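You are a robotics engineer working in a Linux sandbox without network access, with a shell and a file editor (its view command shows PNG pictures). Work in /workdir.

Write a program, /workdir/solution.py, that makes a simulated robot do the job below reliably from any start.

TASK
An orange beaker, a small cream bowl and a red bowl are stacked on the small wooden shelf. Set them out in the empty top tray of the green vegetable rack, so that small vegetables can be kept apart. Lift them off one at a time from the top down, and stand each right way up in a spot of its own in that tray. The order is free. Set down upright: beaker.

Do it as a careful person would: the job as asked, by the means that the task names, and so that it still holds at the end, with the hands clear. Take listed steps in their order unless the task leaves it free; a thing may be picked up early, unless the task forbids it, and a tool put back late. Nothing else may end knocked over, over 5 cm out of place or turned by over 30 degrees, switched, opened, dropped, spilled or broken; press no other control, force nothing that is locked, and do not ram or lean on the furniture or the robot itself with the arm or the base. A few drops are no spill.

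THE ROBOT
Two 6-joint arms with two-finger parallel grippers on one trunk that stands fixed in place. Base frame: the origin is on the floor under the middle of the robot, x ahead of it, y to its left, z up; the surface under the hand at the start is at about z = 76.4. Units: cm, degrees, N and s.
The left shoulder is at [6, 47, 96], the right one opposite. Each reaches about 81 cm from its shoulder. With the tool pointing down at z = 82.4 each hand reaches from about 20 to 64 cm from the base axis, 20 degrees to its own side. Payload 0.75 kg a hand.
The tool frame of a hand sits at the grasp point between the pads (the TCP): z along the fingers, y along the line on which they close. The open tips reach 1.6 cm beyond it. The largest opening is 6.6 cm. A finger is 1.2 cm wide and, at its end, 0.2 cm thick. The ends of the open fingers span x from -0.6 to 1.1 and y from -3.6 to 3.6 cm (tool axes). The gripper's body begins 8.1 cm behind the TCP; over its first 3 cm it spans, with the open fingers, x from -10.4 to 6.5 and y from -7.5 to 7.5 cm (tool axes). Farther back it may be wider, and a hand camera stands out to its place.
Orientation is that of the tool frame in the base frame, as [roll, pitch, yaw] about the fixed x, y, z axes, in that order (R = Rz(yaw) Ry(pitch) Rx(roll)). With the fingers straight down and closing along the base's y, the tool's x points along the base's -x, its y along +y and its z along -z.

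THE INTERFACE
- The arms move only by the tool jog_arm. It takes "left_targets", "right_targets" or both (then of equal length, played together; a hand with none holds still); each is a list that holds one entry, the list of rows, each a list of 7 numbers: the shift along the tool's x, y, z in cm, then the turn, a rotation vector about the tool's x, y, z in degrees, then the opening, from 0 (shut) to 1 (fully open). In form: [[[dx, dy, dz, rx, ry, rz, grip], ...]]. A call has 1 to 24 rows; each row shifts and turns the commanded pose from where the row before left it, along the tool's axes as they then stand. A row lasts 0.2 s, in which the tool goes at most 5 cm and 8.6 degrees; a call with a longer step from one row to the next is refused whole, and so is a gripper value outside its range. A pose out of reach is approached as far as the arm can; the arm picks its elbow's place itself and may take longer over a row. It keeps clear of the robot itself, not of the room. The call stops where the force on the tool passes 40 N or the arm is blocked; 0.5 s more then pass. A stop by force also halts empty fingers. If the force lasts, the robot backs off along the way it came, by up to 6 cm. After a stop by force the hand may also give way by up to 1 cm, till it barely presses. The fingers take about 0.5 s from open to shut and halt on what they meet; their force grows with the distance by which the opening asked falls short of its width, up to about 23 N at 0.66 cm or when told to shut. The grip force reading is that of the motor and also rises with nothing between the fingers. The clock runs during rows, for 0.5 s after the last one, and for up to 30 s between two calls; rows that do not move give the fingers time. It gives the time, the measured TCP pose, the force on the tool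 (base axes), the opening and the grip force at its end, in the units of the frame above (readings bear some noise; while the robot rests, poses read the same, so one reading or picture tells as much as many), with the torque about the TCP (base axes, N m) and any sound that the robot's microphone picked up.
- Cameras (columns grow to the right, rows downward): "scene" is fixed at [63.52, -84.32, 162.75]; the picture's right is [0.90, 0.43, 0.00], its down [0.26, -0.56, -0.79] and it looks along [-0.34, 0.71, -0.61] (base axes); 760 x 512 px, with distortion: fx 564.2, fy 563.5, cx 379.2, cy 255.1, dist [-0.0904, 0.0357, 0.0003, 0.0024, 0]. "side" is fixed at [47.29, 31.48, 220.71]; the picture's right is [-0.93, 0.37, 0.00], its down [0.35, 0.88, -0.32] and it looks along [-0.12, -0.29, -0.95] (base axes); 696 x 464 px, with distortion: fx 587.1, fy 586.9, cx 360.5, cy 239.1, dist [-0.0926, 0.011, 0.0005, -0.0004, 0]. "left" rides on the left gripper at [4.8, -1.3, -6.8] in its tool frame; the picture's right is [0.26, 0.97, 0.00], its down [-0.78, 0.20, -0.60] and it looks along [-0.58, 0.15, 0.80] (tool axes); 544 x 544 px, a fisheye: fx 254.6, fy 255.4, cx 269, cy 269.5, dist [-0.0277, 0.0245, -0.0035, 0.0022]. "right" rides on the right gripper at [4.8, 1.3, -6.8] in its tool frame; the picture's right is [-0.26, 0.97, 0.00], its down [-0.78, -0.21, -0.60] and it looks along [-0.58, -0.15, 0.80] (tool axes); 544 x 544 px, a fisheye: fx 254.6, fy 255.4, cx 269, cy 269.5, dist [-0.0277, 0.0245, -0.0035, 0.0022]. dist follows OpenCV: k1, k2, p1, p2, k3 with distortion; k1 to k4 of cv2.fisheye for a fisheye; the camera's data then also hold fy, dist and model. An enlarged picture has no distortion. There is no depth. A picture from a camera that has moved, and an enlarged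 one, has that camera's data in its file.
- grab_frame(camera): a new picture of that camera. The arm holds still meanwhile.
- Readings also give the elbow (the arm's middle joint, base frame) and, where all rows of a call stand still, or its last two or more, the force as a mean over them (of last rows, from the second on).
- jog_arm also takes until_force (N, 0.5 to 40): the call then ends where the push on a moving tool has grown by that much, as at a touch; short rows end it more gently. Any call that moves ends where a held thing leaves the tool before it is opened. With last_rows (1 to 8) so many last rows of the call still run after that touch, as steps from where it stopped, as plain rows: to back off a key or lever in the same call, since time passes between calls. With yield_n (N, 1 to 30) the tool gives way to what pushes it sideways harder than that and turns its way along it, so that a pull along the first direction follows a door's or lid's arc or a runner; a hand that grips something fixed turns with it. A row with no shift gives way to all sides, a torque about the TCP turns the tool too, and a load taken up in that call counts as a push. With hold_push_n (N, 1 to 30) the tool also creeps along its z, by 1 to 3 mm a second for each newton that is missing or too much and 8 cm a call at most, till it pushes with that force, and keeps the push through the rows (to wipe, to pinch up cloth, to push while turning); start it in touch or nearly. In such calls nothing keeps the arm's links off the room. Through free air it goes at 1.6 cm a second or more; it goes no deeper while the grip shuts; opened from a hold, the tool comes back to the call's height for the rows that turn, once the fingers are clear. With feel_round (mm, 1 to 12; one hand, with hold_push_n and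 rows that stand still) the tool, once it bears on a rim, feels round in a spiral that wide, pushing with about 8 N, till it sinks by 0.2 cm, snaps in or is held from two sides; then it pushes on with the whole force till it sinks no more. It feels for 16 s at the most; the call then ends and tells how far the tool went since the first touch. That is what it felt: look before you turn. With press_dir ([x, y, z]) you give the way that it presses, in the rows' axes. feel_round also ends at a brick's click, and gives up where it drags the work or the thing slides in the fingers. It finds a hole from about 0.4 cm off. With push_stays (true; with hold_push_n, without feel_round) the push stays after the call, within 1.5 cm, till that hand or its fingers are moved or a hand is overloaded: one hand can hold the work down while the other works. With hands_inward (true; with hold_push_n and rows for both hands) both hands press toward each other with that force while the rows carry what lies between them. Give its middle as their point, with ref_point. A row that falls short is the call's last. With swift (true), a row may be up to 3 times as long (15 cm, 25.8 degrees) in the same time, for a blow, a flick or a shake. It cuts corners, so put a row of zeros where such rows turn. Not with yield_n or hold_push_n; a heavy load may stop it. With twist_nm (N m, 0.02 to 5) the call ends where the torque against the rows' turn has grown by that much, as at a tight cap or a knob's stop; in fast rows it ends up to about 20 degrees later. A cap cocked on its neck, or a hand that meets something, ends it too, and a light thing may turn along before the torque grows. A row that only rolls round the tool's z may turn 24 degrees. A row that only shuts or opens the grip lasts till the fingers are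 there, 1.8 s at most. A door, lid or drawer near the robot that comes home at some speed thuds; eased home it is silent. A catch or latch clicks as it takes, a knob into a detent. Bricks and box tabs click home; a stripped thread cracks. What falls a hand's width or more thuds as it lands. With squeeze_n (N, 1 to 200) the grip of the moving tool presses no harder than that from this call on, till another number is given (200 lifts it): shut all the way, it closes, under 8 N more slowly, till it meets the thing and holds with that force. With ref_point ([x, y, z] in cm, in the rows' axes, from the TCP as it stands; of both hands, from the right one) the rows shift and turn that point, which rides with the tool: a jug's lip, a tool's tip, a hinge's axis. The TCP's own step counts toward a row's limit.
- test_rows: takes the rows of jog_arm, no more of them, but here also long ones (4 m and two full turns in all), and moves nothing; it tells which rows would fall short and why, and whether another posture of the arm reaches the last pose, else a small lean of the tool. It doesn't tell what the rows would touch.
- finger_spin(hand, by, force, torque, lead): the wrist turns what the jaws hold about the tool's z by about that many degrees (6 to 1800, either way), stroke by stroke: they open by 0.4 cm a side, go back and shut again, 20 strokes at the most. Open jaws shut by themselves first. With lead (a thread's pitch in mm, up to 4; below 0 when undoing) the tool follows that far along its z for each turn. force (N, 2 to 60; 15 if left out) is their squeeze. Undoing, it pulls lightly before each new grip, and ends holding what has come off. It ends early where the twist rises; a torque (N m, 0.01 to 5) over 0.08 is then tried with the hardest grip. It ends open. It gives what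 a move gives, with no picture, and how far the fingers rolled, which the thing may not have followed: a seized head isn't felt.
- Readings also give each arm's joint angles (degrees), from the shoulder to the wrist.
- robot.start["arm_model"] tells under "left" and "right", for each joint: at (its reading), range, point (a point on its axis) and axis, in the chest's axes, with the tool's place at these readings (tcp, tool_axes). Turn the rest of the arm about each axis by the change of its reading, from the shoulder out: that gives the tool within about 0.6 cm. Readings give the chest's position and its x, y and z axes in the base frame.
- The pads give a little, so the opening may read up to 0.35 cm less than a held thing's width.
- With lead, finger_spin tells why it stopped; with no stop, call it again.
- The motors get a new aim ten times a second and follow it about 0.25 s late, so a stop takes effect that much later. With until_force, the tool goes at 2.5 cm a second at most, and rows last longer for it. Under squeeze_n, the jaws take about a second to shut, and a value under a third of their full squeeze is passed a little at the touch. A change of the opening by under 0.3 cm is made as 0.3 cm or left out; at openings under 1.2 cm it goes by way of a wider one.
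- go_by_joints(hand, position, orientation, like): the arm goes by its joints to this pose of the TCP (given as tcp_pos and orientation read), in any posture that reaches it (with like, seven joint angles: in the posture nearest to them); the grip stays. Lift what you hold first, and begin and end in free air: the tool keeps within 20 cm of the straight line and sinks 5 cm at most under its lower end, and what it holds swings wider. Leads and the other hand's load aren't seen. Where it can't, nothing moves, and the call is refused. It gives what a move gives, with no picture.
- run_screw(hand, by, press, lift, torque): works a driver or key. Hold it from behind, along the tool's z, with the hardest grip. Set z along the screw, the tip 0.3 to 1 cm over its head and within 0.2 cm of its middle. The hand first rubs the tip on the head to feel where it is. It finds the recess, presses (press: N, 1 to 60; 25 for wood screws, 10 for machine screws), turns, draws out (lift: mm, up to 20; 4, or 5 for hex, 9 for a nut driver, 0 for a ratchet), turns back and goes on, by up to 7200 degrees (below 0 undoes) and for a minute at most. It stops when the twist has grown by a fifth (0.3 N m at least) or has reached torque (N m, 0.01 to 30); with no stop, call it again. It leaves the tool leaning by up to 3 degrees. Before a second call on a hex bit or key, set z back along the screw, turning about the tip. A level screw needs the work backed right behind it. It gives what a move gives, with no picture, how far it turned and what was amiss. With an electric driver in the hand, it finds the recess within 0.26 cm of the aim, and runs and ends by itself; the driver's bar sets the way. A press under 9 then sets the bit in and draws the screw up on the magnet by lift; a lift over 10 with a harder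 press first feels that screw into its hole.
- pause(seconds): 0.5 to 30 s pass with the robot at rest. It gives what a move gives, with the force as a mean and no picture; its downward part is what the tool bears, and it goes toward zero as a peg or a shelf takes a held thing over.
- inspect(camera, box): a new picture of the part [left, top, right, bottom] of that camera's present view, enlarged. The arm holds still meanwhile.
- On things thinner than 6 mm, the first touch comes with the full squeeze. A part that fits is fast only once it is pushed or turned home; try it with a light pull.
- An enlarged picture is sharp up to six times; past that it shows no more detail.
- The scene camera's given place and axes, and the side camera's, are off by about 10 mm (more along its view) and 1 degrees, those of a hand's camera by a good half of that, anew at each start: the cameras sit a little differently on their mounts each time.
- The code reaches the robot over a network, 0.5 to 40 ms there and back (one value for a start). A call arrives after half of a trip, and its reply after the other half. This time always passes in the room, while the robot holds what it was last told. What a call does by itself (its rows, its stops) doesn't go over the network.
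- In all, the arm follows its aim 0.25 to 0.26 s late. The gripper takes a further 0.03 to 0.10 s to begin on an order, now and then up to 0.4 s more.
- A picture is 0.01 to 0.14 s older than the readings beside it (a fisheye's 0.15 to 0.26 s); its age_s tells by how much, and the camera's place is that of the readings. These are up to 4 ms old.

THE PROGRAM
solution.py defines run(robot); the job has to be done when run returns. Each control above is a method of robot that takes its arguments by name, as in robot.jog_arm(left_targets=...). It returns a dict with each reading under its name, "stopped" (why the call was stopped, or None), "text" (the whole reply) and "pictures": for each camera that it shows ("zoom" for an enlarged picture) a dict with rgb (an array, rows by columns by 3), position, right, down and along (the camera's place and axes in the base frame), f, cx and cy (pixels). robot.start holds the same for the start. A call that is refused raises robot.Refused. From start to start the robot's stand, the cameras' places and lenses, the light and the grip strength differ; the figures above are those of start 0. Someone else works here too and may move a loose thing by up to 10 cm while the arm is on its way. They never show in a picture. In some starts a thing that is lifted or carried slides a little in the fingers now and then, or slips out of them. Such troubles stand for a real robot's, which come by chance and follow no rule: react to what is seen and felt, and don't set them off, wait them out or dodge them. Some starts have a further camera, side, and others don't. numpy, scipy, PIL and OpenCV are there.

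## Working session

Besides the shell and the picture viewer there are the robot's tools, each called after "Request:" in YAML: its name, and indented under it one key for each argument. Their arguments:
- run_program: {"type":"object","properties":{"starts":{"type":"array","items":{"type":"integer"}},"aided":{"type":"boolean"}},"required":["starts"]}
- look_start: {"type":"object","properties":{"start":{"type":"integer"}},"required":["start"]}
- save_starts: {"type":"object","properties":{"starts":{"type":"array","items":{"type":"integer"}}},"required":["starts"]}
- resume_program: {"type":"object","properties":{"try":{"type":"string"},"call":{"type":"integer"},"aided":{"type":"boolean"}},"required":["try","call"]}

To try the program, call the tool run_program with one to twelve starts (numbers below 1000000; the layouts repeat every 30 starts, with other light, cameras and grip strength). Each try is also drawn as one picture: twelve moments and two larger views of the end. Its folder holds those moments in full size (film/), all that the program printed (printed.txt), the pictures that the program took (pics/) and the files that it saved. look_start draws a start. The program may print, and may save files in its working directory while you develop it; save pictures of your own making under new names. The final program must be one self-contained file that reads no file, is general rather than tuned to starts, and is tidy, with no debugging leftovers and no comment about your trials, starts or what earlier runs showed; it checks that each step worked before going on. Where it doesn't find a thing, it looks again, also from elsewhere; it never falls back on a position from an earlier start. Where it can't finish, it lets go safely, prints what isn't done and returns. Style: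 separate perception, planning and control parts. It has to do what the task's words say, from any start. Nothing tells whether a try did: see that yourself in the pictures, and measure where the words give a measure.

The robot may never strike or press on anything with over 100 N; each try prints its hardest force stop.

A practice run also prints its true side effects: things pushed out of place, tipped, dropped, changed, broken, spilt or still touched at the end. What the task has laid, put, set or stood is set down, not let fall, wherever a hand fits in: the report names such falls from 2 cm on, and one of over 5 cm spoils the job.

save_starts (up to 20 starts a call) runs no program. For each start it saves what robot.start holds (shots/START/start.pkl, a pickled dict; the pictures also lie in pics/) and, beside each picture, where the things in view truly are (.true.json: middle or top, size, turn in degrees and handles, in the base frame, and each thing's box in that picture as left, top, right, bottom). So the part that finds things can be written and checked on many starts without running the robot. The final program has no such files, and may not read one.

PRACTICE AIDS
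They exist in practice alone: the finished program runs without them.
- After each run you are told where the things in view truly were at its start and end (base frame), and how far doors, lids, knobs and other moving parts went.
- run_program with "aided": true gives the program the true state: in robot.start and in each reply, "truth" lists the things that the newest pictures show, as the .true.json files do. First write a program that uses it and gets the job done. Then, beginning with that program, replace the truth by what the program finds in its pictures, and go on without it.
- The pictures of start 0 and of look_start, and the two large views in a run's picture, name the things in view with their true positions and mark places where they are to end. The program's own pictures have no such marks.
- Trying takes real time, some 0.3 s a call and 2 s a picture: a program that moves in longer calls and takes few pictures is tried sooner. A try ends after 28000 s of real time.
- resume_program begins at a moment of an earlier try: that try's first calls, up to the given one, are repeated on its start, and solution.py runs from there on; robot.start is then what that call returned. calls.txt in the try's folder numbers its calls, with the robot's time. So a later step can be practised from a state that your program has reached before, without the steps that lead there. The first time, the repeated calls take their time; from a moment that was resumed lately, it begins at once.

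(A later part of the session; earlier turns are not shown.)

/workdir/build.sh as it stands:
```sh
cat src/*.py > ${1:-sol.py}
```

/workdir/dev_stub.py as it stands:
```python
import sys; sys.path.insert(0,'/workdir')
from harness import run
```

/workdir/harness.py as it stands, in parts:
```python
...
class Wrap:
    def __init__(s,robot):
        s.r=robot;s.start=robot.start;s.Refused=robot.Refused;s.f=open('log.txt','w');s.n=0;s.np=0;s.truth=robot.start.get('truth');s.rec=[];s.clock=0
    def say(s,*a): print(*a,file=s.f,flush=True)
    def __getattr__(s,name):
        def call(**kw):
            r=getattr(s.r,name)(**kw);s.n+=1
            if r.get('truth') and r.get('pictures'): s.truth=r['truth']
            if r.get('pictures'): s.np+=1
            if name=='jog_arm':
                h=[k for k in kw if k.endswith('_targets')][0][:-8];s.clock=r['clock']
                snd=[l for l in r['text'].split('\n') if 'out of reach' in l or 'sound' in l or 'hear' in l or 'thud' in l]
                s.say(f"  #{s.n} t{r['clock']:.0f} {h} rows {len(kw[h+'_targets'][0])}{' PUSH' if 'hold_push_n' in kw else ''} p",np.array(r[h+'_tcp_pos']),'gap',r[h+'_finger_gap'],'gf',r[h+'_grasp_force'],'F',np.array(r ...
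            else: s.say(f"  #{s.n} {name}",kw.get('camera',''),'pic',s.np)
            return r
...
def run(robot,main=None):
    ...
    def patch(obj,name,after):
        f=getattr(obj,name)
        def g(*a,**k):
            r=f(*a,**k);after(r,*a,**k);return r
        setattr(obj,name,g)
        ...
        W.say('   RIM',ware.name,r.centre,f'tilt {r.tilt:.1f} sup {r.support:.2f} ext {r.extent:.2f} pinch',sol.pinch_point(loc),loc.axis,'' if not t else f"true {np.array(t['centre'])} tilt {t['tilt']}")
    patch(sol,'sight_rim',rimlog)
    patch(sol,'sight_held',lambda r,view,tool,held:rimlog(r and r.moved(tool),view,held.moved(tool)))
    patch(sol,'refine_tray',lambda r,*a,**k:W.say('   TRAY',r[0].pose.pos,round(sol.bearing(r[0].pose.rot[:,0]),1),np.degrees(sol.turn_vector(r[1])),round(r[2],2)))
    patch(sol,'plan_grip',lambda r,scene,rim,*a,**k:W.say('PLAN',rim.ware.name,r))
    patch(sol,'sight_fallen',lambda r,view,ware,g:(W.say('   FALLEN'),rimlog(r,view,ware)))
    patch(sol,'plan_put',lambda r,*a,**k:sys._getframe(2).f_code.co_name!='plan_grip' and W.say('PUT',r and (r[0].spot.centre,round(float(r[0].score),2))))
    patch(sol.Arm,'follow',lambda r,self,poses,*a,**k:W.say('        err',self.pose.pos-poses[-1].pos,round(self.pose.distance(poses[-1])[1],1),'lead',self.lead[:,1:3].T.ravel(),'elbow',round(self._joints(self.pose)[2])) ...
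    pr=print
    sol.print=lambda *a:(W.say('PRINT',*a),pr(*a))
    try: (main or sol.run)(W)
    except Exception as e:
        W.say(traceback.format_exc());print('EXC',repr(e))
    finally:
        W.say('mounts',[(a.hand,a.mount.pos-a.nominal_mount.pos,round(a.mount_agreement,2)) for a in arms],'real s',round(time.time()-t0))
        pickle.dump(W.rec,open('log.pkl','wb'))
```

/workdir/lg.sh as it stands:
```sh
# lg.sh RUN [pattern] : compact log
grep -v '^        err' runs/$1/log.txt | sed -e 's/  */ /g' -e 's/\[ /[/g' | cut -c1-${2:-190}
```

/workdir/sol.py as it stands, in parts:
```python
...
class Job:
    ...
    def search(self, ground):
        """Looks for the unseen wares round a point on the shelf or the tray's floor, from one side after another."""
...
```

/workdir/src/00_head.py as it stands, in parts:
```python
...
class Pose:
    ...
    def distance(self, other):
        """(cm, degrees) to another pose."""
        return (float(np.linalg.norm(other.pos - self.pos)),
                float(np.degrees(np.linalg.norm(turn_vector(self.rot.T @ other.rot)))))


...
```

```bash
cd /workdir && sh lg.sh 026_start62 220 | sed -n 55,150p
```

```text
 #36 t46 left rows 1 p [34.86 -4.68 86.07] gap 0.35 gf 29.9 F [1.9 -4.3 4.9] 
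 #37 t47 left rows 1 p [34.89 -4.73 86.03] gap 0.35 gf 29.6 F [2.9 -6.2 8.3] 
 #38 t48 left rows 1 p [35.02 -4.77 85.98] gap 0.35 gf 29.8 F [5.2 -11.6 11.8] 
 #39 t48 left rows 1 p [35.03 -4.76 85.97] gap 0.35 gf 29.8 F [4. -7.8 8.3] 
 #40 grab_frame left pic 13
 RIM beaker [35.57 -7.92 87.03] tilt 0.9 sup 0.94 ext 0.40 pinch [0.47 -0.13 -1. ] [0.21 0.09 -0.97] true [35.9 -8.1 81.5] tilt 2
 #41 t50 left rows 3 p [35.02 -4.75 85.81] gap 2.15 gf 0.0 F [6.7 -15.4 2.7] 
 #42 grab_frame left pic 14
 RIM beaker [35.85 -7.96 86.96] tilt 1.7 sup 0.83 ext 0.54 pinch [0.47 -0.03 -1.13] [0.23 0.11 -0.97] true [36. -8.1 81.4] tilt 0
 #43 t53 left rows 9 p [34.95 -4.38 90.55] gap 2.15 gf 0.0 F [-0.5 1. -8.1] 
 #44 grab_frame left pic 15
 RIM beaker [35.72 -8.1 87. ] tilt 0.9 sup 0.99 ext 0.75 pinch [0.5 -0.06 3.73] [0.21 0.09 -0.97] true [36. -8.1 81.4] tilt 0
 #45 t58 left rows 23 p [16.73 26.28 116.39] gap 6.61 gf 0.0 F [5. -8.3 5.5] 
 #46 grab_frame right pic 16
 TRAY [41.56 -26.38 76.59] 90.0 [-1.35 2.77 0. ] 105.6
 RIM beaker [35.72 -8.16 86.21] tilt 1.2 sup 1.00 ext 1.00 pinch [6.89 14.5 22.69] [-0.14 0.02 -0.99] true [36. -8.1 81.4] tilt 0
 RIM cream bowl NONE [39.0, 18.0, 90.0]
 RIM red bowl NONE [39.0, 18.0, 89.5]
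 #47 t63 left rows 16 p [38.74 17.36 111.22] gap 6.61 gf 0.1 F [2.9 -4.1 7.4] 
 #48 grab_frame left pic 17
 RIM cream bowl [38.76 17.42 92.76] tilt 2.5 sup 1.00 ext 1.00 pinch [2.84 -4.96 18.65] [0.04 -0.02 -1. ] true [39. 18. 90.] tilt 0
 RIM red bowl [38.82 17.48 92.83] tilt 2.8 sup 1.00 ext 1.00 pinch [1.62 -6.88 18.67] [0.04 -0.03 -1. ] true [39. 18. 89.5] tilt 0
PLAN beaker Grip(hand='right', azimuth=210, lean=0)
 #49 t67 left rows 16 p [16.92 26.23 115.8 ] gap 6.61 gf 0.0 F [6.5 -9.2 8.4] 
 #50 t72 right rows 23 p [32.46 -9.41 92.18] gap 2.2 gf 0.0 F [-8.6 -14.9 -0.4] 
 #51 grab_frame right pic 18
 RIM beaker [35.8 -7.98 86.53] tilt 57.4 sup 1.00 ext 0.82 pinch [0.15 -0.6 8.27] [0.59 0.57 -0.57] true [36. -8.1 81.4] tilt 0
 #52 t78 right rows 24 p [31.87 -10.51 87.44] gap 2.2 gf 0.0 F [1.1 3.5 5.8] right hand out of reach, approached as far as the arm can: row 24 (row 24: joint 6 at its end (1 is at the shoulder); short by 0.4 cm and 2.0 d
 #53 t80 right rows 6 p [31.99 -10.56 87.53] gap 2.2 gf 0.1 F [-1.8 0.2 5.4] 
 #54 grab_frame right pic 19
 RIM beaker NONE [36.0, -8.1, 81.4]
PRINT Trouble: the beaker is not where it was
 #55 t81 right rows 3 p [31.99 -10.57 87.5 ] gap 2.2 gf 0.1 F [-1.6 0.2 5.6] 
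 #56 t83 right rows 8 p [32.58 -10.39 92.64] gap 2.2 gf 0.0 F [-0.2 -1.1 -10.5] 
 #57 t89 right rows 24 p [41.08 -21.64 109.26] gap 6.55 gf 0.0 F [-17.6 -13.8 -12. ] 
 #58 t90 right rows 3 p [42. -22.6 110.89] gap 6.55 gf 0.0 F [-20.8 -14.5 -15. ] 
 #59 t91 right rows 4 p [43.18 -21.48 111.49] gap 6.55 gf 0.0 F [17.2 12.9 11.3] stopped in row 2 (right hand): the force on the tool passed its limit at 40 N (the readings are from after the stop); the commanded pose is
PRINT Trouble: stopped in row 2 (right hand): the force on the tool passed its limit at 40 N (the readings are from after the stop); the commanded pose is now the measured one
 #60 t92 right rows 3 p [43.15 -21.53 111.41] gap 6.55 gf 0.1 F [17.1 12.9 12.5] 
 #61 t93 right rows 7 p [43.56 -21.37 112.32] gap 6.55 gf 0.0 F [10. 8. 7.9] stopped in row 3 (right hand): the force on the tool passed its limit at 40 N (the readings are from after the stop); the commanded pose is now
PRINT Trouble: stopped in row 3 (right hand): the force on the tool passed its limit at 40 N (the readings are from after the stop); the commanded pose is now the measured one
 #62 t94 right rows 3 p [43.56 -21.37 112.3 ] gap 6.55 gf 0.1 F [10. 6.9 7.5] 
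 #63 t95 right rows 7 p [43.96 -21.08 112.24] gap 6.55 gf 0.1 F [21.3 16.2 14.4] stopped in row 3 (right hand): the force on the tool passed its limit at 40 N (the readings are from after the stop); the commanded pose is
PRINT Trouble: stopped in row 3 (right hand): the force on the tool passed its limit at 40 N (the readings are from after the stop); the commanded pose is now the measured one
 #64 t96 right rows 3 p [43.96 -21.08 112.19] gap 6.55 gf 0.1 F [21.4 15.3 14.9] 
 #65 t98 right rows 7 p [44.53 -20.78 112.91] gap 6.55 gf 0.0 F [18.6 13.9 13.3] stopped in row 3 (right hand): the force on the tool passed its limit at 40 N (the readings are from after the stop); the commanded pose is
PRINT Trouble: stopped in row 3 (right hand): the force on the tool passed its limit at 40 N (the readings are from after the stop); the commanded pose is now the measured one
 #66 t99 right rows 3 p [44.49 -20.79 112.81] gap 6.55 gf 0.2 F [18.8 14.3 13.8] 
 #67 t100 right rows 7 p [45.03 -20.47 114.02] gap 6.55 gf 0.0 F [15.1 11.4 12. ] stopped in row 3 (right hand): the force on the tool passed its limit at 40 N (the readings are from after the stop); the commanded pose i
PRINT Trouble: stopped in row 3 (right hand): the force on the tool passed its limit at 40 N (the readings are from after the stop); the commanded pose is now the measured one
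 #68 t101 right rows 3 p [45.03 -20.46 113.97] gap 6.55 gf 0.1 F [15.3 11.1 11.3] 
 #69 t102 right rows 7 p [45.97 -19.83 114.42] gap 6.55 gf 0.1 F [19.1 13.6 11.4] stopped in row 3 (right hand): the force on the tool passed its limit at 40 N (the readings are from after the stop); the commanded pose i
PRINT Trouble: stopped in row 3 (right hand): the force on the tool passed its limit at 40 N (the readings are from after the stop); the commanded pose is now the measured one
 #70 t103 right rows 3 p [45.95 -19.86 114.31] gap 6.55 gf 0.1 F [19.3 15.7 11.9] 
 #71 t105 right rows 7 p [44.88 -20.75 118.42] gap 6.55 gf 0.1 F [-1.2 -2.5 -31.1] 
 #72 t106 right rows 5 p [40.51 -26.41 110.06] gap 6.55 gf 0.1 F [16.5 11.9 8.6] 
 #73 grab_frame right pic 20
 TRAY [40.91 -26.69 75.44] 89.8 [-0.2 1.06 0. ] 108.8
 RIM beaker [34.96 -8.75 85.09] tilt 2.1 sup 1.00 ext 1.00 pinch [6.8 14.67 24.19] [-0.13 0.02 -0.99] true [35.8 -8.3 81.4] tilt 0
 RIM cream bowl NONE [39.0, 18.0, 90.0]
 RIM red bowl NONE [39.0, 18.0, 89.5]
 #74 t111 left rows 16 p [38.62 17.2 110.88] gap 6.61 gf 0.1 F [2.3 -4. 7.9] 
 #75 grab_frame left pic 21
 RIM cream bowl [38.72 17.4 92.85] tilt 2.5 sup 1.00 ext 1.00 pinch [-0.94 -5.4 18.11] [0.04 -0.02 -1. ] true [39. 18. 90.] tilt 0
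 RIM red bowl [38.77 17.46 92.93] tilt 2.5 sup 1.00 ext 1.00 pinch [-3.3 -5.92 18.09] [0.03 -0.04 -1. ] true [39. 18. 89.5] tilt 0
PLAN beaker Grip(hand='right', azimuth=150, lean=0)
 #76 t115 left rows 16 p [17.05 26.19 115.84] gap 6.61 gf 0.0 F [6. -8.7 7.3] 
 #77 t118 right rows 13 p [32.29 -6.62 92.31] gap 2.17 gf 0.0 F [-9.2 -15.6 -1.2] 
 #78 grab_frame right pic 22
 RIM beaker [35.53 -7.46 86.72] tilt 1.1 sup 0.98 ext 0.79 pinch [0.66 0.53 5.61] [-0.01 -0.08 -1. ] true [35.8 -8.3 81.4] tilt 0
 #79 t120 right rows 5 p [32.51 -5.24 89.75] gap 2.17 gf 0.1 F [-9. -16.4 -0.5] 
 #80 grab_frame right pic 23
 RIM beaker [35.42 -7.54 86.66] tilt 1.7 sup 0.99 ext 0.76 pinch [0.42 0.1 3.12] [0.01 -0.07 -1. ] true [35.8 -8.3 81.4] tilt 0
 #81 t121 right rows 2 p [32.3 -5.3 89.76] gap 2.17 gf 0.2 F [-8.2 -13.8 -1.9] 
 #82 t123 right rows 6 p [32.51 -5.36 87.82] gap 2.17 gf 0.0 F [1.5 4.2 6.1] 
 #83 t125 right rows 6 p [32.67 -5.54 85.62] gap 2.17 gf 0.1 F [1.5 4.5 6.4] 
 #84 grab_frame right pic 24
 RIM beaker [35.23 -7.59 86.61] tilt 1.1 sup 1.00 ext 0.63 pinch [0.46 0.2 -0.94] [0.01 -0.07 -1. ] true [35.8 -8.3 81.4] tilt 0
 #85 t126 right rows 3 p [32.71 -5.58 85.59] gap 0.32 gf 29.6 F [0.2 1.1 8.4] 
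 #86 grab_frame right pic 25
 RIM beaker [35.21 -7.81 86.58] tilt 3.1 sup 0.94 ext 0.42 pinch [0.42 0.16 -0.93] [0.04 -0.06 -1. ] true [35.8 -8.5 81.4] tilt 0
 #87 t127 right rows 4 p [32.62 -5.88 86.27] gap 0.32 gf 29.7 F [-4.9 -8.2 -6.3] 
 #88 grab_frame right pic 26
 RIM beaker [35.13 -8.12 87.32] tilt 1.7 sup 1.00 ext 0.43 pinch [0.43 0.17 -0.99] [0.05 -0.07 -1. ] true [35.6 -8.9 82.1] tilt 1
 #89 t129 right rows 3 p [32.58 -6.01 86.82] gap 0.32 gf 29.7 F [-0.7 -1.9 -9.3] 
 #90 grab_frame right pic 27
 RIM beaker [35.1 -8.22 87.84] tilt 0.8 sup 1.00 ext 0.43 pinch [0.42 0.17 -0.97] [0.04 -0.07 -1. ] true [35.5 -9.1 82.7] tilt 2
PUT (array([40.84, -46.19, 85.44]), 0.98)
 #91 t134 right rows 21 p [38.1 -43.7 87.79] gap 0.2 gf 30.1 F [15.3 2.7 -3.4] 
 #92 grab_frame right pic 28
 RIM beaker [40.71 -45.9 88.55] tilt 2.9 sup 0.98 ext 0.39 pinch [0.41 0.14 -0.74] [-0.04 -0.06 -1. ] true [40.5 -45.9 83.3] tilt 3
 TRAY [41.14 -26.11 76.1 ] 91.0 [1.62 3.66 0. ] 50.4
 #93 t135 right rows 3 p [38.64 -43.29 88.18] gap 0.2 gf 30.5 F [0. 0.3 -8.8] 
 #94 grab_frame right pic 29
 RIM beaker [41.23 -45.51 88.89] tilt 0.7 sup 0.98 ext 0.39 pinch [0.41 0.13 -0.73] [-0.04 -0.06 -1. ] true [41.2 -45.2 83.7] tilt 3
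 #95 t136 right rows 1 p [38.83 -43.27 88.23] gap 0.2 gf 30.5 F [-1.1 0.1 -5.7] 
```

```bash
cd /workdir && grep -h "RIM" runs/02[0-6]_*/log.txt runs/01[7-9]_*/log.txt | grep "true" | python3 -c "
import sys,re
n=0
for l in sys.stdin:
    m=re.search(r'tilt ([\d.]+) sup ([\d.]+) ext ([\d.]+).*tilt ([\d.]+)\s*$',l)
    if not m: continue
    n+=1
    a,s,e,t=map(float,m.groups())
    if abs(a-t)>13: print(l.strip()[:200])
print(n)
"; sed -n 360,386p src/10_perception.py | head -5; cat src/00_head.py src/10_perception.py | sed -n 360,386p
```

```text
RIM beaker [ 36.54  16.78 101.37] tilt 27.6 sup 0.62 ext 0.28 pinch [ 0.47 -0.21  1.57] [ 0.36  0.36 -0.86] true [39.2 18.3 92.9] tilt 0
RIM beaker [35.8  -7.98 86.53] tilt 57.4 sup 1.00 ext 0.82 pinch [ 0.15 -0.6   8.27] [ 0.59  0.57 -0.57] true [36.  -8.1 81.4] tilt 0
RIM red bowl [38.51  3.85 92.61] tilt 12.3 sup 1.00 ext 0.44 pinch [0.32 0.23 0.55] [-0.05  0.13 -0.99] true [38.2  3.6 89.2] tilt 32
2631


def standing_in(tray, ware):
    """The same for the rim of a ware that stands on the tray's floor."""
    def test(places):
    if ware is BEAKER:
        return ramp(a, 0.2, 0.3) * ramp(b, 0.15, 0.3)
    return ramp(a, -0.25, -0.15) * (1 - ramp(a, 0.25, 0.4)) * (1 - ramp(b, 0.3, 0.45))


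def greenness(colours):
    return ramp(-red_over_green(colours), 0.2, 0.4) * ramp(green_over_blue(colours), 0.0, 0.12)


def across(pixels, beside):
    """Unit normals of a line in the picture, given points on it and points a little further along it."""
    along = unit(beside - pixels + 1e-9)
    return np.stack([along[..., 1], -along[..., 0]], axis=-1)


def best_offsets(pixels, normals, reach, evidence):
    """Slides points along their normals to where evidence(points, normals) is highest."""
    offsets = np.linspace(-reach, reach, int(min(8 * reach, 60)) + 1)
    scores = evidence(pixels[:, None] + offsets[:, None] * normals[:, None], normals[:, None])
    best = (scores - 1e-3 * np.abs(offsets)).argmax(axis=1)
    return pixels + offsets[best, None] * normals, scores.max(axis=1)


def fit_edges(predict, start, spread, found, normals, weights, scale):
    """Robust Gauss-Newton fit of parameters (prior: 0 +- spread) to edge points in a picture."""
    x = np.array(start, float)
    for _ in range(4):
```

```bash
cd /workdir && cat > t32.py <<'E'
import glob,re,numpy as np
rows=[]
for f in glob.glob('runs/01[5-9]_*/log.txt')+glob.glob('runs/02*/log.txt'):
    L=open(f).read().split('\n')
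    for a,b in zip(L,L[1:]):
        m=re.search(r' F \[([^\]]+)\]',a);e=re.search(r'elbow (\d+)',b)
        if m and e: rows.append((int(e.group(1)),np.linalg.norm([float(x) for x in m.group(1).split()])))
r=np.array(rows)
for lo in range(20,130,5):
    s=r[(r[:,0]>=lo)&(r[:,0]<lo+5),1]
    if len(s): print(lo,len(s),np.round(np.percentile(s,[50,90,100]),1))
E
python3 t32.py; grep -l "passed its limit" runs/*/log.txt; grep -A3 "#57 \|#71 " runs/026_start62/log.txt | cut -c1-200
```

```text
20 1 [25.2 25.2 25.2]
25 7 [29.8 35.8 35.9]
30 13 [31.5 37.5 38. ]
35 78 [25.9 36.  38. ]
40 144 [26.3 33.5 38.1]
45 130 [11.7 30.5 36.9]
50 185 [14. 31. 35.]
55 125 [12.1 27.8 32. ]
60 114 [20.  25.1 29.1]
65 176 [10.  23.1 27.6]
70 164 [10.6 22.2 26.5]
75 272 [14.1 20.8 24.5]
80 373 [ 8.9 19.4 23.6]
85 359 [ 7.9 17.6 21.7]
90 437 [ 8.3 14.9 19.8]
95 150 [ 9.3 15.5 20.9]
100 234 [ 7.2 13.2 19.6]
105 76 [ 7.8 14.7 17.1]
110 57 [ 9.3 15.3 17. ]
115 58 [11.  15.3 16.7]
120 210 [11.  15.  17.1]
125 85 [11.5 16.  17. ]
runs/013_start6/log.txt
runs/026_start62/log.txt
  #57 t89 right rows 24 p [ 41.08 -21.64 109.26] gap 6.55 gf 0.0 F [-17.6 -13.8 -12. ] 
  #58 t90 right rows 3 p [ 42.   -22.6  110.89] gap 6.55 gf 0.0 F [-20.8 -14.5 -15. ] 
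        err [1.44 3.78 1.3 ] 12.7 lead [-3.69 -1.47  5.68  6.7 ] elbow 48
  #59 t91 right rows 4 p [ 43.18 -21.48 111.49] gap 6.55 gf 0.0 F [17.2 12.9 11.3] stopped in row 2 (right hand): the force on the tool passed its limit at 40 N (the readings are from after the stop);
--
  #71 t105 right rows 7 p [ 44.88 -20.75 118.42] gap 6.55 gf 0.1 F [ -1.2  -2.5 -31.1] 
        err [-1.07 -0.89 -1.89] 5.4 lead [ 1.1   1.1  -2.35 -1.3 ] elbow 18
  #72 t106 right rows 5 p [ 40.51 -26.41 110.06] gap 6.55 gf 0.1 F [16.5 11.9  8.6] 
        err [-0.05 -0.03  0.47] 0.9 lead [ 0.45  0.45 -0.53  0.52] elbow 76
```

```bash
cd /workdir && awk '/#50 /,/#60 /' runs/026_start62/log.txt | cut -c1-330; sed -n 50,60p runs/026_start62/calls.txt | cut -c1-300; cat dev_drop.py
```

```text
  #50 t72 right rows 23 p [32.46 -9.41 92.18] gap 2.2 gf 0.0 F [ -8.6 -14.9  -0.4] 
        err [-0.05  0.1  -0.06] 0.5 lead [-1.69  0.53 -0.32  0.7 ] elbow 88
  #51 grab_frame right pic 18
   RIM beaker [35.8  -7.98 86.53] tilt 57.4 sup 1.00 ext 0.82 pinch [ 0.15 -0.6   8.27] [ 0.59  0.57 -0.57] true [36.  -8.1 81.4] tilt 0
  #52 t78 right rows 24 p [ 31.87 -10.51  87.44] gap 2.2 gf 0.0 F [1.1 3.5 5.8]  right hand out of reach, approached as far as the arm can: row 24 (row 24: joint 6 at its end (1 is at the shoulder); short by 0.4 cm and 2.0 degrees)
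  #53 t80 right rows 6 p [ 31.99 -10.56  87.53] gap 2.2 gf 0.1 F [-1.8  0.2  5.4] 
        err [0.02 0.21 1.44] 11.9 lead [0.31 2.53 1.68 2.7 ] elbow 129
  #54 grab_frame right pic 19
   RIM beaker NONE [36.0, -8.1, 81.4]
PRINT Trouble: the beaker is not where it was
  #55 t81 right rows 3 p [ 31.99 -10.57  87.5 ] gap 2.2 gf 0.1 F [-1.6  0.2  5.6] 
  #56 t83 right rows 8 p [ 32.58 -10.39  92.64] gap 2.2 gf 0.0 F [ -0.2  -1.1 -10.5] 
        err [ 0.59  0.18 -0.86] 15.1 lead [-1.69  0.53  3.68  4.7 ] elbow 115
  #57 t89 right rows 24 p [ 41.08 -21.64 109.26] gap 6.55 gf 0.0 F [-17.6 -13.8 -12. ] 
  #58 t90 right rows 3 p [ 42.   -22.6  110.89] gap 6.55 gf 0.0 F [-20.8 -14.5 -15. ] 
        err [1.44 3.78 1.3 ] 12.7 lead [-3.69 -1.47  5.68  6.7 ] elbow 48
  #59 t91 right rows 4 p [ 43.18 -21.48 111.49] gap 6.55 gf 0.0 F [17.2 12.9 11.3] stopped in row 2 (right hand): the force on the tool passed its limit at 40 N (the readings are from after the stop); the commanded pose is now the measured one right hand out of reach, approached as far as the arm can: row 1 (row 1: joint 5 at it
PRINT Trouble: stopped in row 2 (right hand): the force on the tool passed its limit at 40 N (the readings are from after the stop); the commanded pose is now the measured one
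  #60 t92 right rows 3 p [ 43.15 -21.53 111.41] gap 6.55 gf 0.1 F [17.1 12.9 12.5] 
50 72.5 s jog_arm
51 72.5 s grab_frame
52 77.9 s jog_arm
53 79.6 s jog_arm
54 79.6 s grab_frame
55 81.0 s jog_arm
56 83.2 s jog_arm
57 88.7 s jog_arm
58 89.8 s jog_arm
59 91.0 s jog_arm
60 92.2 s jog_arm
"""practice only: opens the fingers during a lift to exercise the recovery"""
import sys,os; sys.path.insert(0,'/workdir')
import harness,sol,json,numpy as np
def run(robot):
    # scenarios are consumed from a queue, one per try
    d='/workdir/queue';sc=None
    for n in sorted(os.listdir(d)):
        try: os.rename(f'{d}/{n}',f'/workdir/taken/{n}')
        except OSError: continue
        sc=json.load(open(f'/workdir/taken/{n}'));break
    print('scenario',sc)
    def main(W):
        lift=sol.Job.lift;count=[0]
        def lift2(job):
            arm=job.load.arm
            if job.load.held.ware.name.startswith(sc['ware']):
                count[0]+=1
                if count[0]==sc.get('nth',1):
                    goal=arm.pose.shifted(sc['rise']*sol.UP)
                    arm.move(goal,0.7)
                    rim=job.load.held.moved(arm.pose)
                    goal=arm.pose.turned(sol.turn(np.radians(sc.get('tilt',0))*sol.heading(sc.get('dir',0))),rim.middle).shifted(np.array(sc.get('off',[0,0,0])))
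                    arm.move(goal,0.7)
                    arm.set_gap(2.5);arm.shift(2*sol.UP);arm.set_gap(0.0);W.say('DROPPED',sc)
                    job.check_load()
            lift(job)
        sol.Job.lift=lift2
        sol.run(W)
    harness.run(robot,main)
```

```bash
cd /workdir && python3 - <<'E'
s=open('harness.py').read()
s=s.replace("""            else: s.say(f"  #{s.n} {name}",""","""                s.text=r['text']
            else: s.say(f"  #{s.n} {name}",""")
s=s.replace("""    pr=print
""","""    def sent(r,self,*a):
        d=self.aim.distance(self.pose);W.worst=np.maximum(getattr(W,'worst',0),d)
        if d[0]>3.5 or d[1]>5: W.say('   DESYNC',d,repr(W.text))
    patch(sol.Arm,'_send',sent)
    pr=print
""")
s=s.replace("'real s',round(time.time()-t0))","'real s',round(time.time()-t0),'worst lag',getattr(W,'worst',0))")
open('harness.py','w').write(s)
E
cp dev_stub.py solution.py; sh build.sh
```

```text
(no output)
```

Request:
run_program:
  starts: [62]
  aided: true

```text
start 62: the program ran to its end; ended at 44 s after 19 calls; force stops 0; side effects: none; picture: runs/027_start62/film.png
truly, at the start (base frame, cm): beaker middle [39.0, 18.0, 92.9], turned -90.0 degrees; top vegetable tray top [42.0, -26.0, 76.4], turned -90.0 degrees; enamel bowl middle [39.0, 18.0, 90.0], turned -90.0 degrees; enamel bowl middle [39.0, 18.0, 89.5], turned -90.0 degrees; orange lantern button middle [37.6, 41.0, 104.9], slid to -0.0 (shut 0.0, open 0.3); meter key enter middle [53.6, 27.5, 125.4], slid to -0.0 (shut 0.0, open 0.3); rechargeable lantern middle [42.0, 41.0, 111.8], turned -90.0 degrees; kitchen light switch middle [57.8, 15.0, 130.0], turned to 50.0 degrees (shut 0.0, open 50.0); meter key nine middle [53.6, 27.5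, 129.1], slid to -0.0 (shut 0.0, open 0.3); meter key zero middle [53.6, 31.0, 125.4], slid to -0.0 (shut 0.0, open 0.3); green lantern button middle [50.1, 25.5, 89.5], slid to -0.0 (shut 0.0, open 0.3); rechargeable lantern middle [54.5, 25.5, 96.4], turned -90.0 degrees; meter key six middle [53.6, 27.5, 132.8], slid to -0.0 (shut 0.0, open 0.3); meter key eight middle [53.6, 31.0, 129.1], slid to -0.0 (shut 0.0, open 0.3); meter key clear middle [53.6, 34.5, 125.4], slid to -0.0 (shut 0.0, open 0.3); meter key five middle [53.6, 31.0, 132.8], slid to -0.0 (shut 0.0, open 0.3)
truly, at the end (base frame, cm): beaker middle [39.0, 18.0, 92.9], turned -90.0 degrees; top vegetable tray top [42.0, -26.0, 76.4], turned -90.0 degrees; enamel bowl middle [39.0, 18.0, 90.0], turned -90.0 degrees; enamel bowl middle [39.0, 18.0, 89.5], turned -90.0 degrees; orange lantern button middle [37.6, 41.0, 104.9], slid to -0.0 (shut 0.0, open 0.3); rechargeable lantern middle [42.0, 41.0, 111.8], turned -90.0 degrees; meter key enter middle [53.6, 27.5, 125.4], slid to -0.0 (shut 0.0, open 0.3); meter key zero middle [53.6, 31.0, 125.4], slid to -0.0 (shut 0.0, open 0.3); meter key clear middle [53.6, 34.5, 125.4], slid to -0.0 (shut 0.0, open 0.3); meter key nine middle [53.6, 27.5, 129.1], slid to -0.0 (shut 0.0, open 0.3); meter key eight middle [53.6, 31.0, 129.1], slid to -0.0 (shut 0.0, open 0.3); meter key seven middle [53.6, 34.5, 129.1], slid to -0.0 (shut 0.0, open 0.3); battery charge switch middle [31.8, 56.0, 93.0], turned to -0.0 degrees (shut 0.0, open 50.0); meter key six middle [53.6, 27.5, 132.8], slid to -0.0 (shut 0.0, open 0.3); meter key five middle [53.6, 31.0, 132.8], slid to -0.0 (shut 0.0, open 0.3); meter key four middle [53.6, 34.5, 132.8], slid to -0.0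 (shut 0.0, open 0.3)
truly, parts that move: orange lantern button slides from 0 (shut) to 3 (open) mm: -0 at the start, -0 to -0 on the way, -0 at the end; meter key enter slides from 0 (shut) to 3 (open) mm: -0 at the start, -0 to -0 on the way, -0 at the end; kitchen light switch turns from 0 (shut) to 50 (open) degrees: 50 at the start, 50 to 50 on the way, 50 at the end; meter key nine slides from 0 (shut) to 3 (open) mm: -0 at the start, -0 to -0 on the way, -0 at the end; meter key zero slides from 0 (shut) to 3 (open) mm: -0 at the start, -0 to -0 on the way, -0 at the end; green lantern button slides from 0 (shut) to 3 (open) mm: -0 at the start, -0 to -0 on the way, -0 at the end; meter key six slides from 0 (shut) to 3 (open) mm: -0 at the start, -0 to -0 on the way, -0 at the end; meter key eight slides from 0 (shut) to 3 (open) mm: -0 at the start, -0 to -0 on the way, -0 at the end
TypeError: '>=' not supported between instances of 'function' and 'float'
TypeError: '>=' not supported between instances of 'function' and 'float'
TypeError: '>=' not supported between instances of 'function' and 'float'
TypeError: '>=' not supported between instances of 'function' and 'float'
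TypeError: '>=' not supported between instances of 'function' and 'float'
TypeError: '>=' not supported between instances of 'function' and 'float'
TypeError: '>=' not supported between instances of 'function' and 'float'
TypeError: '>=' not supported between instances of 'function' and 'float'
TypeError: '>=' not supported between instances of 'function' and 'float'
TypeError: '>=' not supported between instances of 'function' and 'float'
TypeError: '>=' not supported between instances of 'function' and 'float'
TypeError: '>=' not supported between instances of 'function' and 'float'
Not done. Not seen standing upright and apart in the tray: beaker, cream bowl, red bowl.
```

```bash
cd /workdir && sed -i "s/s.rec=\[\];s.clock=0/s.rec=[];s.clock=0;s.worst=0;s.text=''/" harness.py
```

```text
(no output)
```

Request:
run_program:
  starts: [62]
  aided: true

```text
start 62: the program ran to its end; ended at 242 s after 211 calls; force stops 0; side effects: none; picture: runs/028_start62/film.png
truly, at the start (base frame, cm): beaker middle [39.0, 18.0, 92.9], turned -90.0 degrees; top vegetable tray top [42.0, -26.0, 76.4], turned -90.0 degrees; enamel bowl middle [39.0, 18.0, 90.0], turned -90.0 degrees; enamel bowl middle [39.0, 18.0, 89.5], turned -90.0 degrees; orange lantern button middle [37.6, 41.0, 104.9], slid to -0.0 (shut 0.0, open 0.3); meter key enter middle [53.6, 27.5, 125.4], slid to -0.0 (shut 0.0, open 0.3); rechargeable lantern middle [42.0, 41.0, 111.8], turned -90.0 degrees; kitchen light switch middle [57.8, 15.0, 130.0], turned to 50.0 degrees (shut 0.0, open 50.0); meter key nine middle [53.6, 27.5, 129.1], slid to -0.0 (shut 0.0, open 0.3); meter key zero middle [53.6, 31.0, 125.4], slid to -0.0 (shut 0.0, open 0.3); green lantern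 button middle [50.1, 25.5, 89.5], slid to -0.0 (shut 0.0, open 0.3); rechargeable lantern middle [54.5, 25.5, 96.4], turned -90.0 degrees; meter key six middle [53.6, 27.5, 132.8], slid to -0.0 (shut 0.0, open 0.3); meter key eight middle [53.6, 31.0, 129.1], slid to -0.0 (shut 0.0, open 0.3); meter key clear middle [53.6, 34.5, 125.4], slid to -0.0 (shut 0.0, open 0.3); meter key five middle [53.6, 31.0, 132.8], slid to -0.0 (shut 0.0, open 0.3)
truly, at the end (base frame, cm): beaker middle [42.6, -45.4, 81.4], turned -167.0 degrees; top vegetable tray top [42.0, -26.0, 76.4], turned -90.0 degrees; enamel bowl middle [42.4, -30.8, 79.2], turned 120.0 degrees; enamel bowl middle [43.5, -12.7, 79.4], turned 170.0 degrees; orange lantern button middle [37.6, 41.0, 104.9], slid to -0.0 (shut 0.0, open 0.3); rechargeable lantern middle [42.0, 41.0, 111.8], turned -90.0 degrees; meter key enter middle [53.6, 27.5, 125.4], slid to -0.0 (shut 0.0, open 0.3); meter key zero middle [53.6, 31.0, 125.4], slid to -0.0 (shut 0.0, open 0.3); meter key clear middle [53.6, 34.5, 125.4], slid to -0.0 (shut 0.0, open 0.3); meter key nine middle [53.6, 27.5, 129.1], slid to -0.0 (shut 0.0, open 0.3); meter key eight middle [53.6, 31.0, 129.1], slid to -0.0 (shut 0.0, open 0.3); meter key seven middle [53.6, 34.5, 129.1], slid to -0.0 (shut 0.0, open 0.3); meter key six middle [53.6, 27.5, 132.8], slid to -0.0 (shut 0.0, open 0.3); meter key five middle [53.6, 31.0, 132.8], slid to -0.0 (shut 0.0, open 0.3); meter key four middle [53.6, 34.5, 132.8], slid to -0.0 (shut 0.0, open 0.3); meter key three middle [53.6, 27.5, 136.5], slid to -0.0 (shut 0.0, open 0.3)
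truly, parts that move: orange lantern button slides from 0 (shut) to 3 (open) mm: -0 at the start, -0 to -0 on the way, -0 at the end; meter key enter slides from 0 (shut) to 3 (open) mm: -0 at the start, -0 to -0 on the way, -0 at the end; kitchen light switch turns from 0 (shut) to 50 (open) degrees: 50 at the start, 50 to 50 on the way, 50 at the end; meter key nine slides from 0 (shut) to 3 (open) mm: -0 at the start, -0 to -0 on the way, -0 at the end; meter key zero slides from 0 (shut) to 3 (open) mm: -0 at the start, -0 to -0 on the way, -0 at the end; green lantern button slides from 0 (shut) to 3 (open) mm: -0 at the start, -0 to -0 on the way, -0 at the end; meter key six slides from 0 (shut) to 3 (open) mm: -0 at the start, -0 to -0 on the way, -0 at the end; meter key eight slides from 0 (shut) to 3 (open) mm: -0 at the start, -0 to -0 on the way, -0 at the end
Moved: the cream bowl is no longer where its grip was planned
Done.
```

```bash
cd /workdir && tail -1 runs/028_start62/log.txt; cat > solution.py <<'E'
def run(robot):
    print(robot.start['text'])
    print(robot.start['right_joint angles'])
E
```

```text
mounts [('left', array([-0.53, -0.08,  0.85]), 0.89), ('right', array([ 0.29, -0.21, -0.62]), 0.95)] real s 248 worst lag [2.58 2.43]
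```

Request:
resume_program:
  try: "026_start62"
  call: 53

```text
start 62: the program ran to its end; ended at 80 s after 0 calls; force stops 0; side effects: none; picture: runs/029_start62/film.png
truly, at the start (base frame, cm): beaker middle [39.0, 18.0, 92.9], turned -90.0 degrees; top vegetable tray top [42.0, -26.0, 76.4], turned -90.0 degrees; enamel bowl middle [39.0, 18.0, 90.0], turned -90.0 degrees; enamel bowl middle [39.0, 18.0, 89.5], turned -90.0 degrees; orange lantern button middle [37.6, 41.0, 104.9], slid to -0.0 (shut 0.0, open 0.3); meter key enter middle [53.6, 27.5, 125.4], slid to -0.0 (shut 0.0, open 0.3); rechargeable lantern middle [42.0, 41.0, 111.8], turned -90.0 degrees; kitchen light switch middle [57.8, 15.0, 130.0], turned to 50.0 degrees (shut 0.0, open 50.0); meter key nine middle [53.6, 27.5, 129.1], slid to -0.0 (shut 0.0, open 0.3); meter key zero middle [53.6, 31.0, 125.4], slid to -0.0 (shut 0.0, open 0.3); green lantern button middle [50.1, 25.5, 89.5], slid to -0.0 (shut 0.0, open 0.3); rechargeable lantern middle [54.5, 25.5, 96.4], turned -90.0 degrees; meter key six middle [53.6, 27.5, 132.8], slid to -0.0 (shut 0.0, open 0.3); meter key eight middle [53.6, 31.0, 129.1], slid to -0.0 (shut 0.0, open 0.3); meter key clear middle [53.6, 34.5, 125.4], slid to -0.0 (shut 0.0, open 0.3); meter key five middle [53.6, 31.0, 132.8], slid to -0.0 (shut 0.0, open 0.3)
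truly, at the end (base frame, cm): beaker middle [36.0, -8.1, 81.4], turned -165.0 degrees; top vegetable tray top [42.0, -26.0, 76.4], turned -90.0 degrees; enamel bowl middle [39.0, 18.0, 90.0], turned -90.0 degrees; enamel bowl middle [39.0, 18.0, 89.5], turned -90.0 degrees; orange lantern button middle [37.6, 41.0, 104.9], slid to -0.0 (shut 0.0, open 0.3); rechargeable lantern middle [42.0, 41.0, 111.8], turned -90.0 degrees; meter key enter middle [53.6, 27.5, 125.4], slid to -0.0 (shut 0.0, open 0.3); meter key zero middle [53.6, 31.0, 125.4], slid to -0.0 (shut 0.0, open 0.3); meter key clear middle [53.6, 34.5, 125.4], slid to -0.0 (shut 0.0, open 0.3); meter key nine middle [53.6, 27.5, 129.1], slid to -0.0 (shut 0.0, open 0.3); meter key eight middle [53.6, 31.0, 129.1], slid to -0.0 (shut 0.0, open 0.3); meter key seven middle [53.6, 34.5, 129.1], slid to -0.0 (shut 0.0, open 0.3); green lantern button middle [50.1, 25.5, 89.5], slid to -0.0 (shut 0.0, open 0.3); battery charge switch middle [31.8, 56.0, 93.0], turned to -0.0 degrees (shut 0.0, open 50.0); meter key six middle [53.6, 27.5, 132.8], slid to -0.0 (shut 0.0, open 0.3); meter key five middle [53.6, 31.0, 132.8], slid to -0.0 (shut 0.0, open 0.3)
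truly, parts that move: orange lantern button slides from 0 (shut) to 3 (open) mm: -0 at the start, -0 to -0 on the way, -0 at the end; meter key enter slides from 0 (shut) to 3 (open) mm: -0 at the start, -0 to -0 on the way, -0 at the end; kitchen light switch turns from 0 (shut) to 50 (open) degrees: 50 at the start, 50 to 50 on the way, 50 at the end; meter key nine slides from 0 (shut) to 3 (open) mm: -0 at the start, -0 to -0 on the way, -0 at the end; meter key zero slides from 0 (shut) to 3 (open) mm: -0 at the start, -0 to -0 on the way, -0 at the end; green lantern button slides from 0 (shut) to 3 (open) mm: -0 at the start, -0 to -0 on the way, -0 at the end; meter key six slides from 0 (shut) to 3 (open) mm: -0 at the start, -0 to -0 on the way, -0 at the end; meter key eight slides from 0 (shut) to 3 (open) mm: -0 at the start, -0 to -0 on the way, -0 at the end
clock: 79.6
left_tcp_pos: [16.74, 26.38, 115.68]
left_orientation: [179.9, 0.4, 117.2]
left_ft_force: [3.8, -4.7, 2.4]
left_torque: [-0.08, 0.04, -0.07]
left_finger_gap: 6.61
left_grasp_force: 0.0
left_joint angles: [62.6, -21.2, 0.0, 92.6, -0.1, 108.2, -0.3]
left_elbow: [3.61, 51.7, 126.12]
right_tcp_pos: [31.97, -10.54, 87.51]
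right_orientation: [-140.2, 30.3, -49.8]
right_ft_force: [-2.9, -0.1, 5.7]
right_torque: [-0.38, -0.14, -0.14]
right_finger_gap: 2.2
right_grasp_force: 0.1
right_joint angles: [46.4, 11.8, 0.0, 129.4, 109.5, 19.6, -175.5]
right_elbow: [14.21, -38.3, 124.21]
right joints allow a turn about the tool's z of: [350.0, 0.0]
chest position: [0.0, 0.01, 95.99]
chest axes: [[1.0, 0.0, 0.0], [0.0, 1.0, 0.0], [0.0, 0.0, 1.0]]
[46.4, 11.8, 0.0, 129.4, 109.5, 19.6, -175.5]
```

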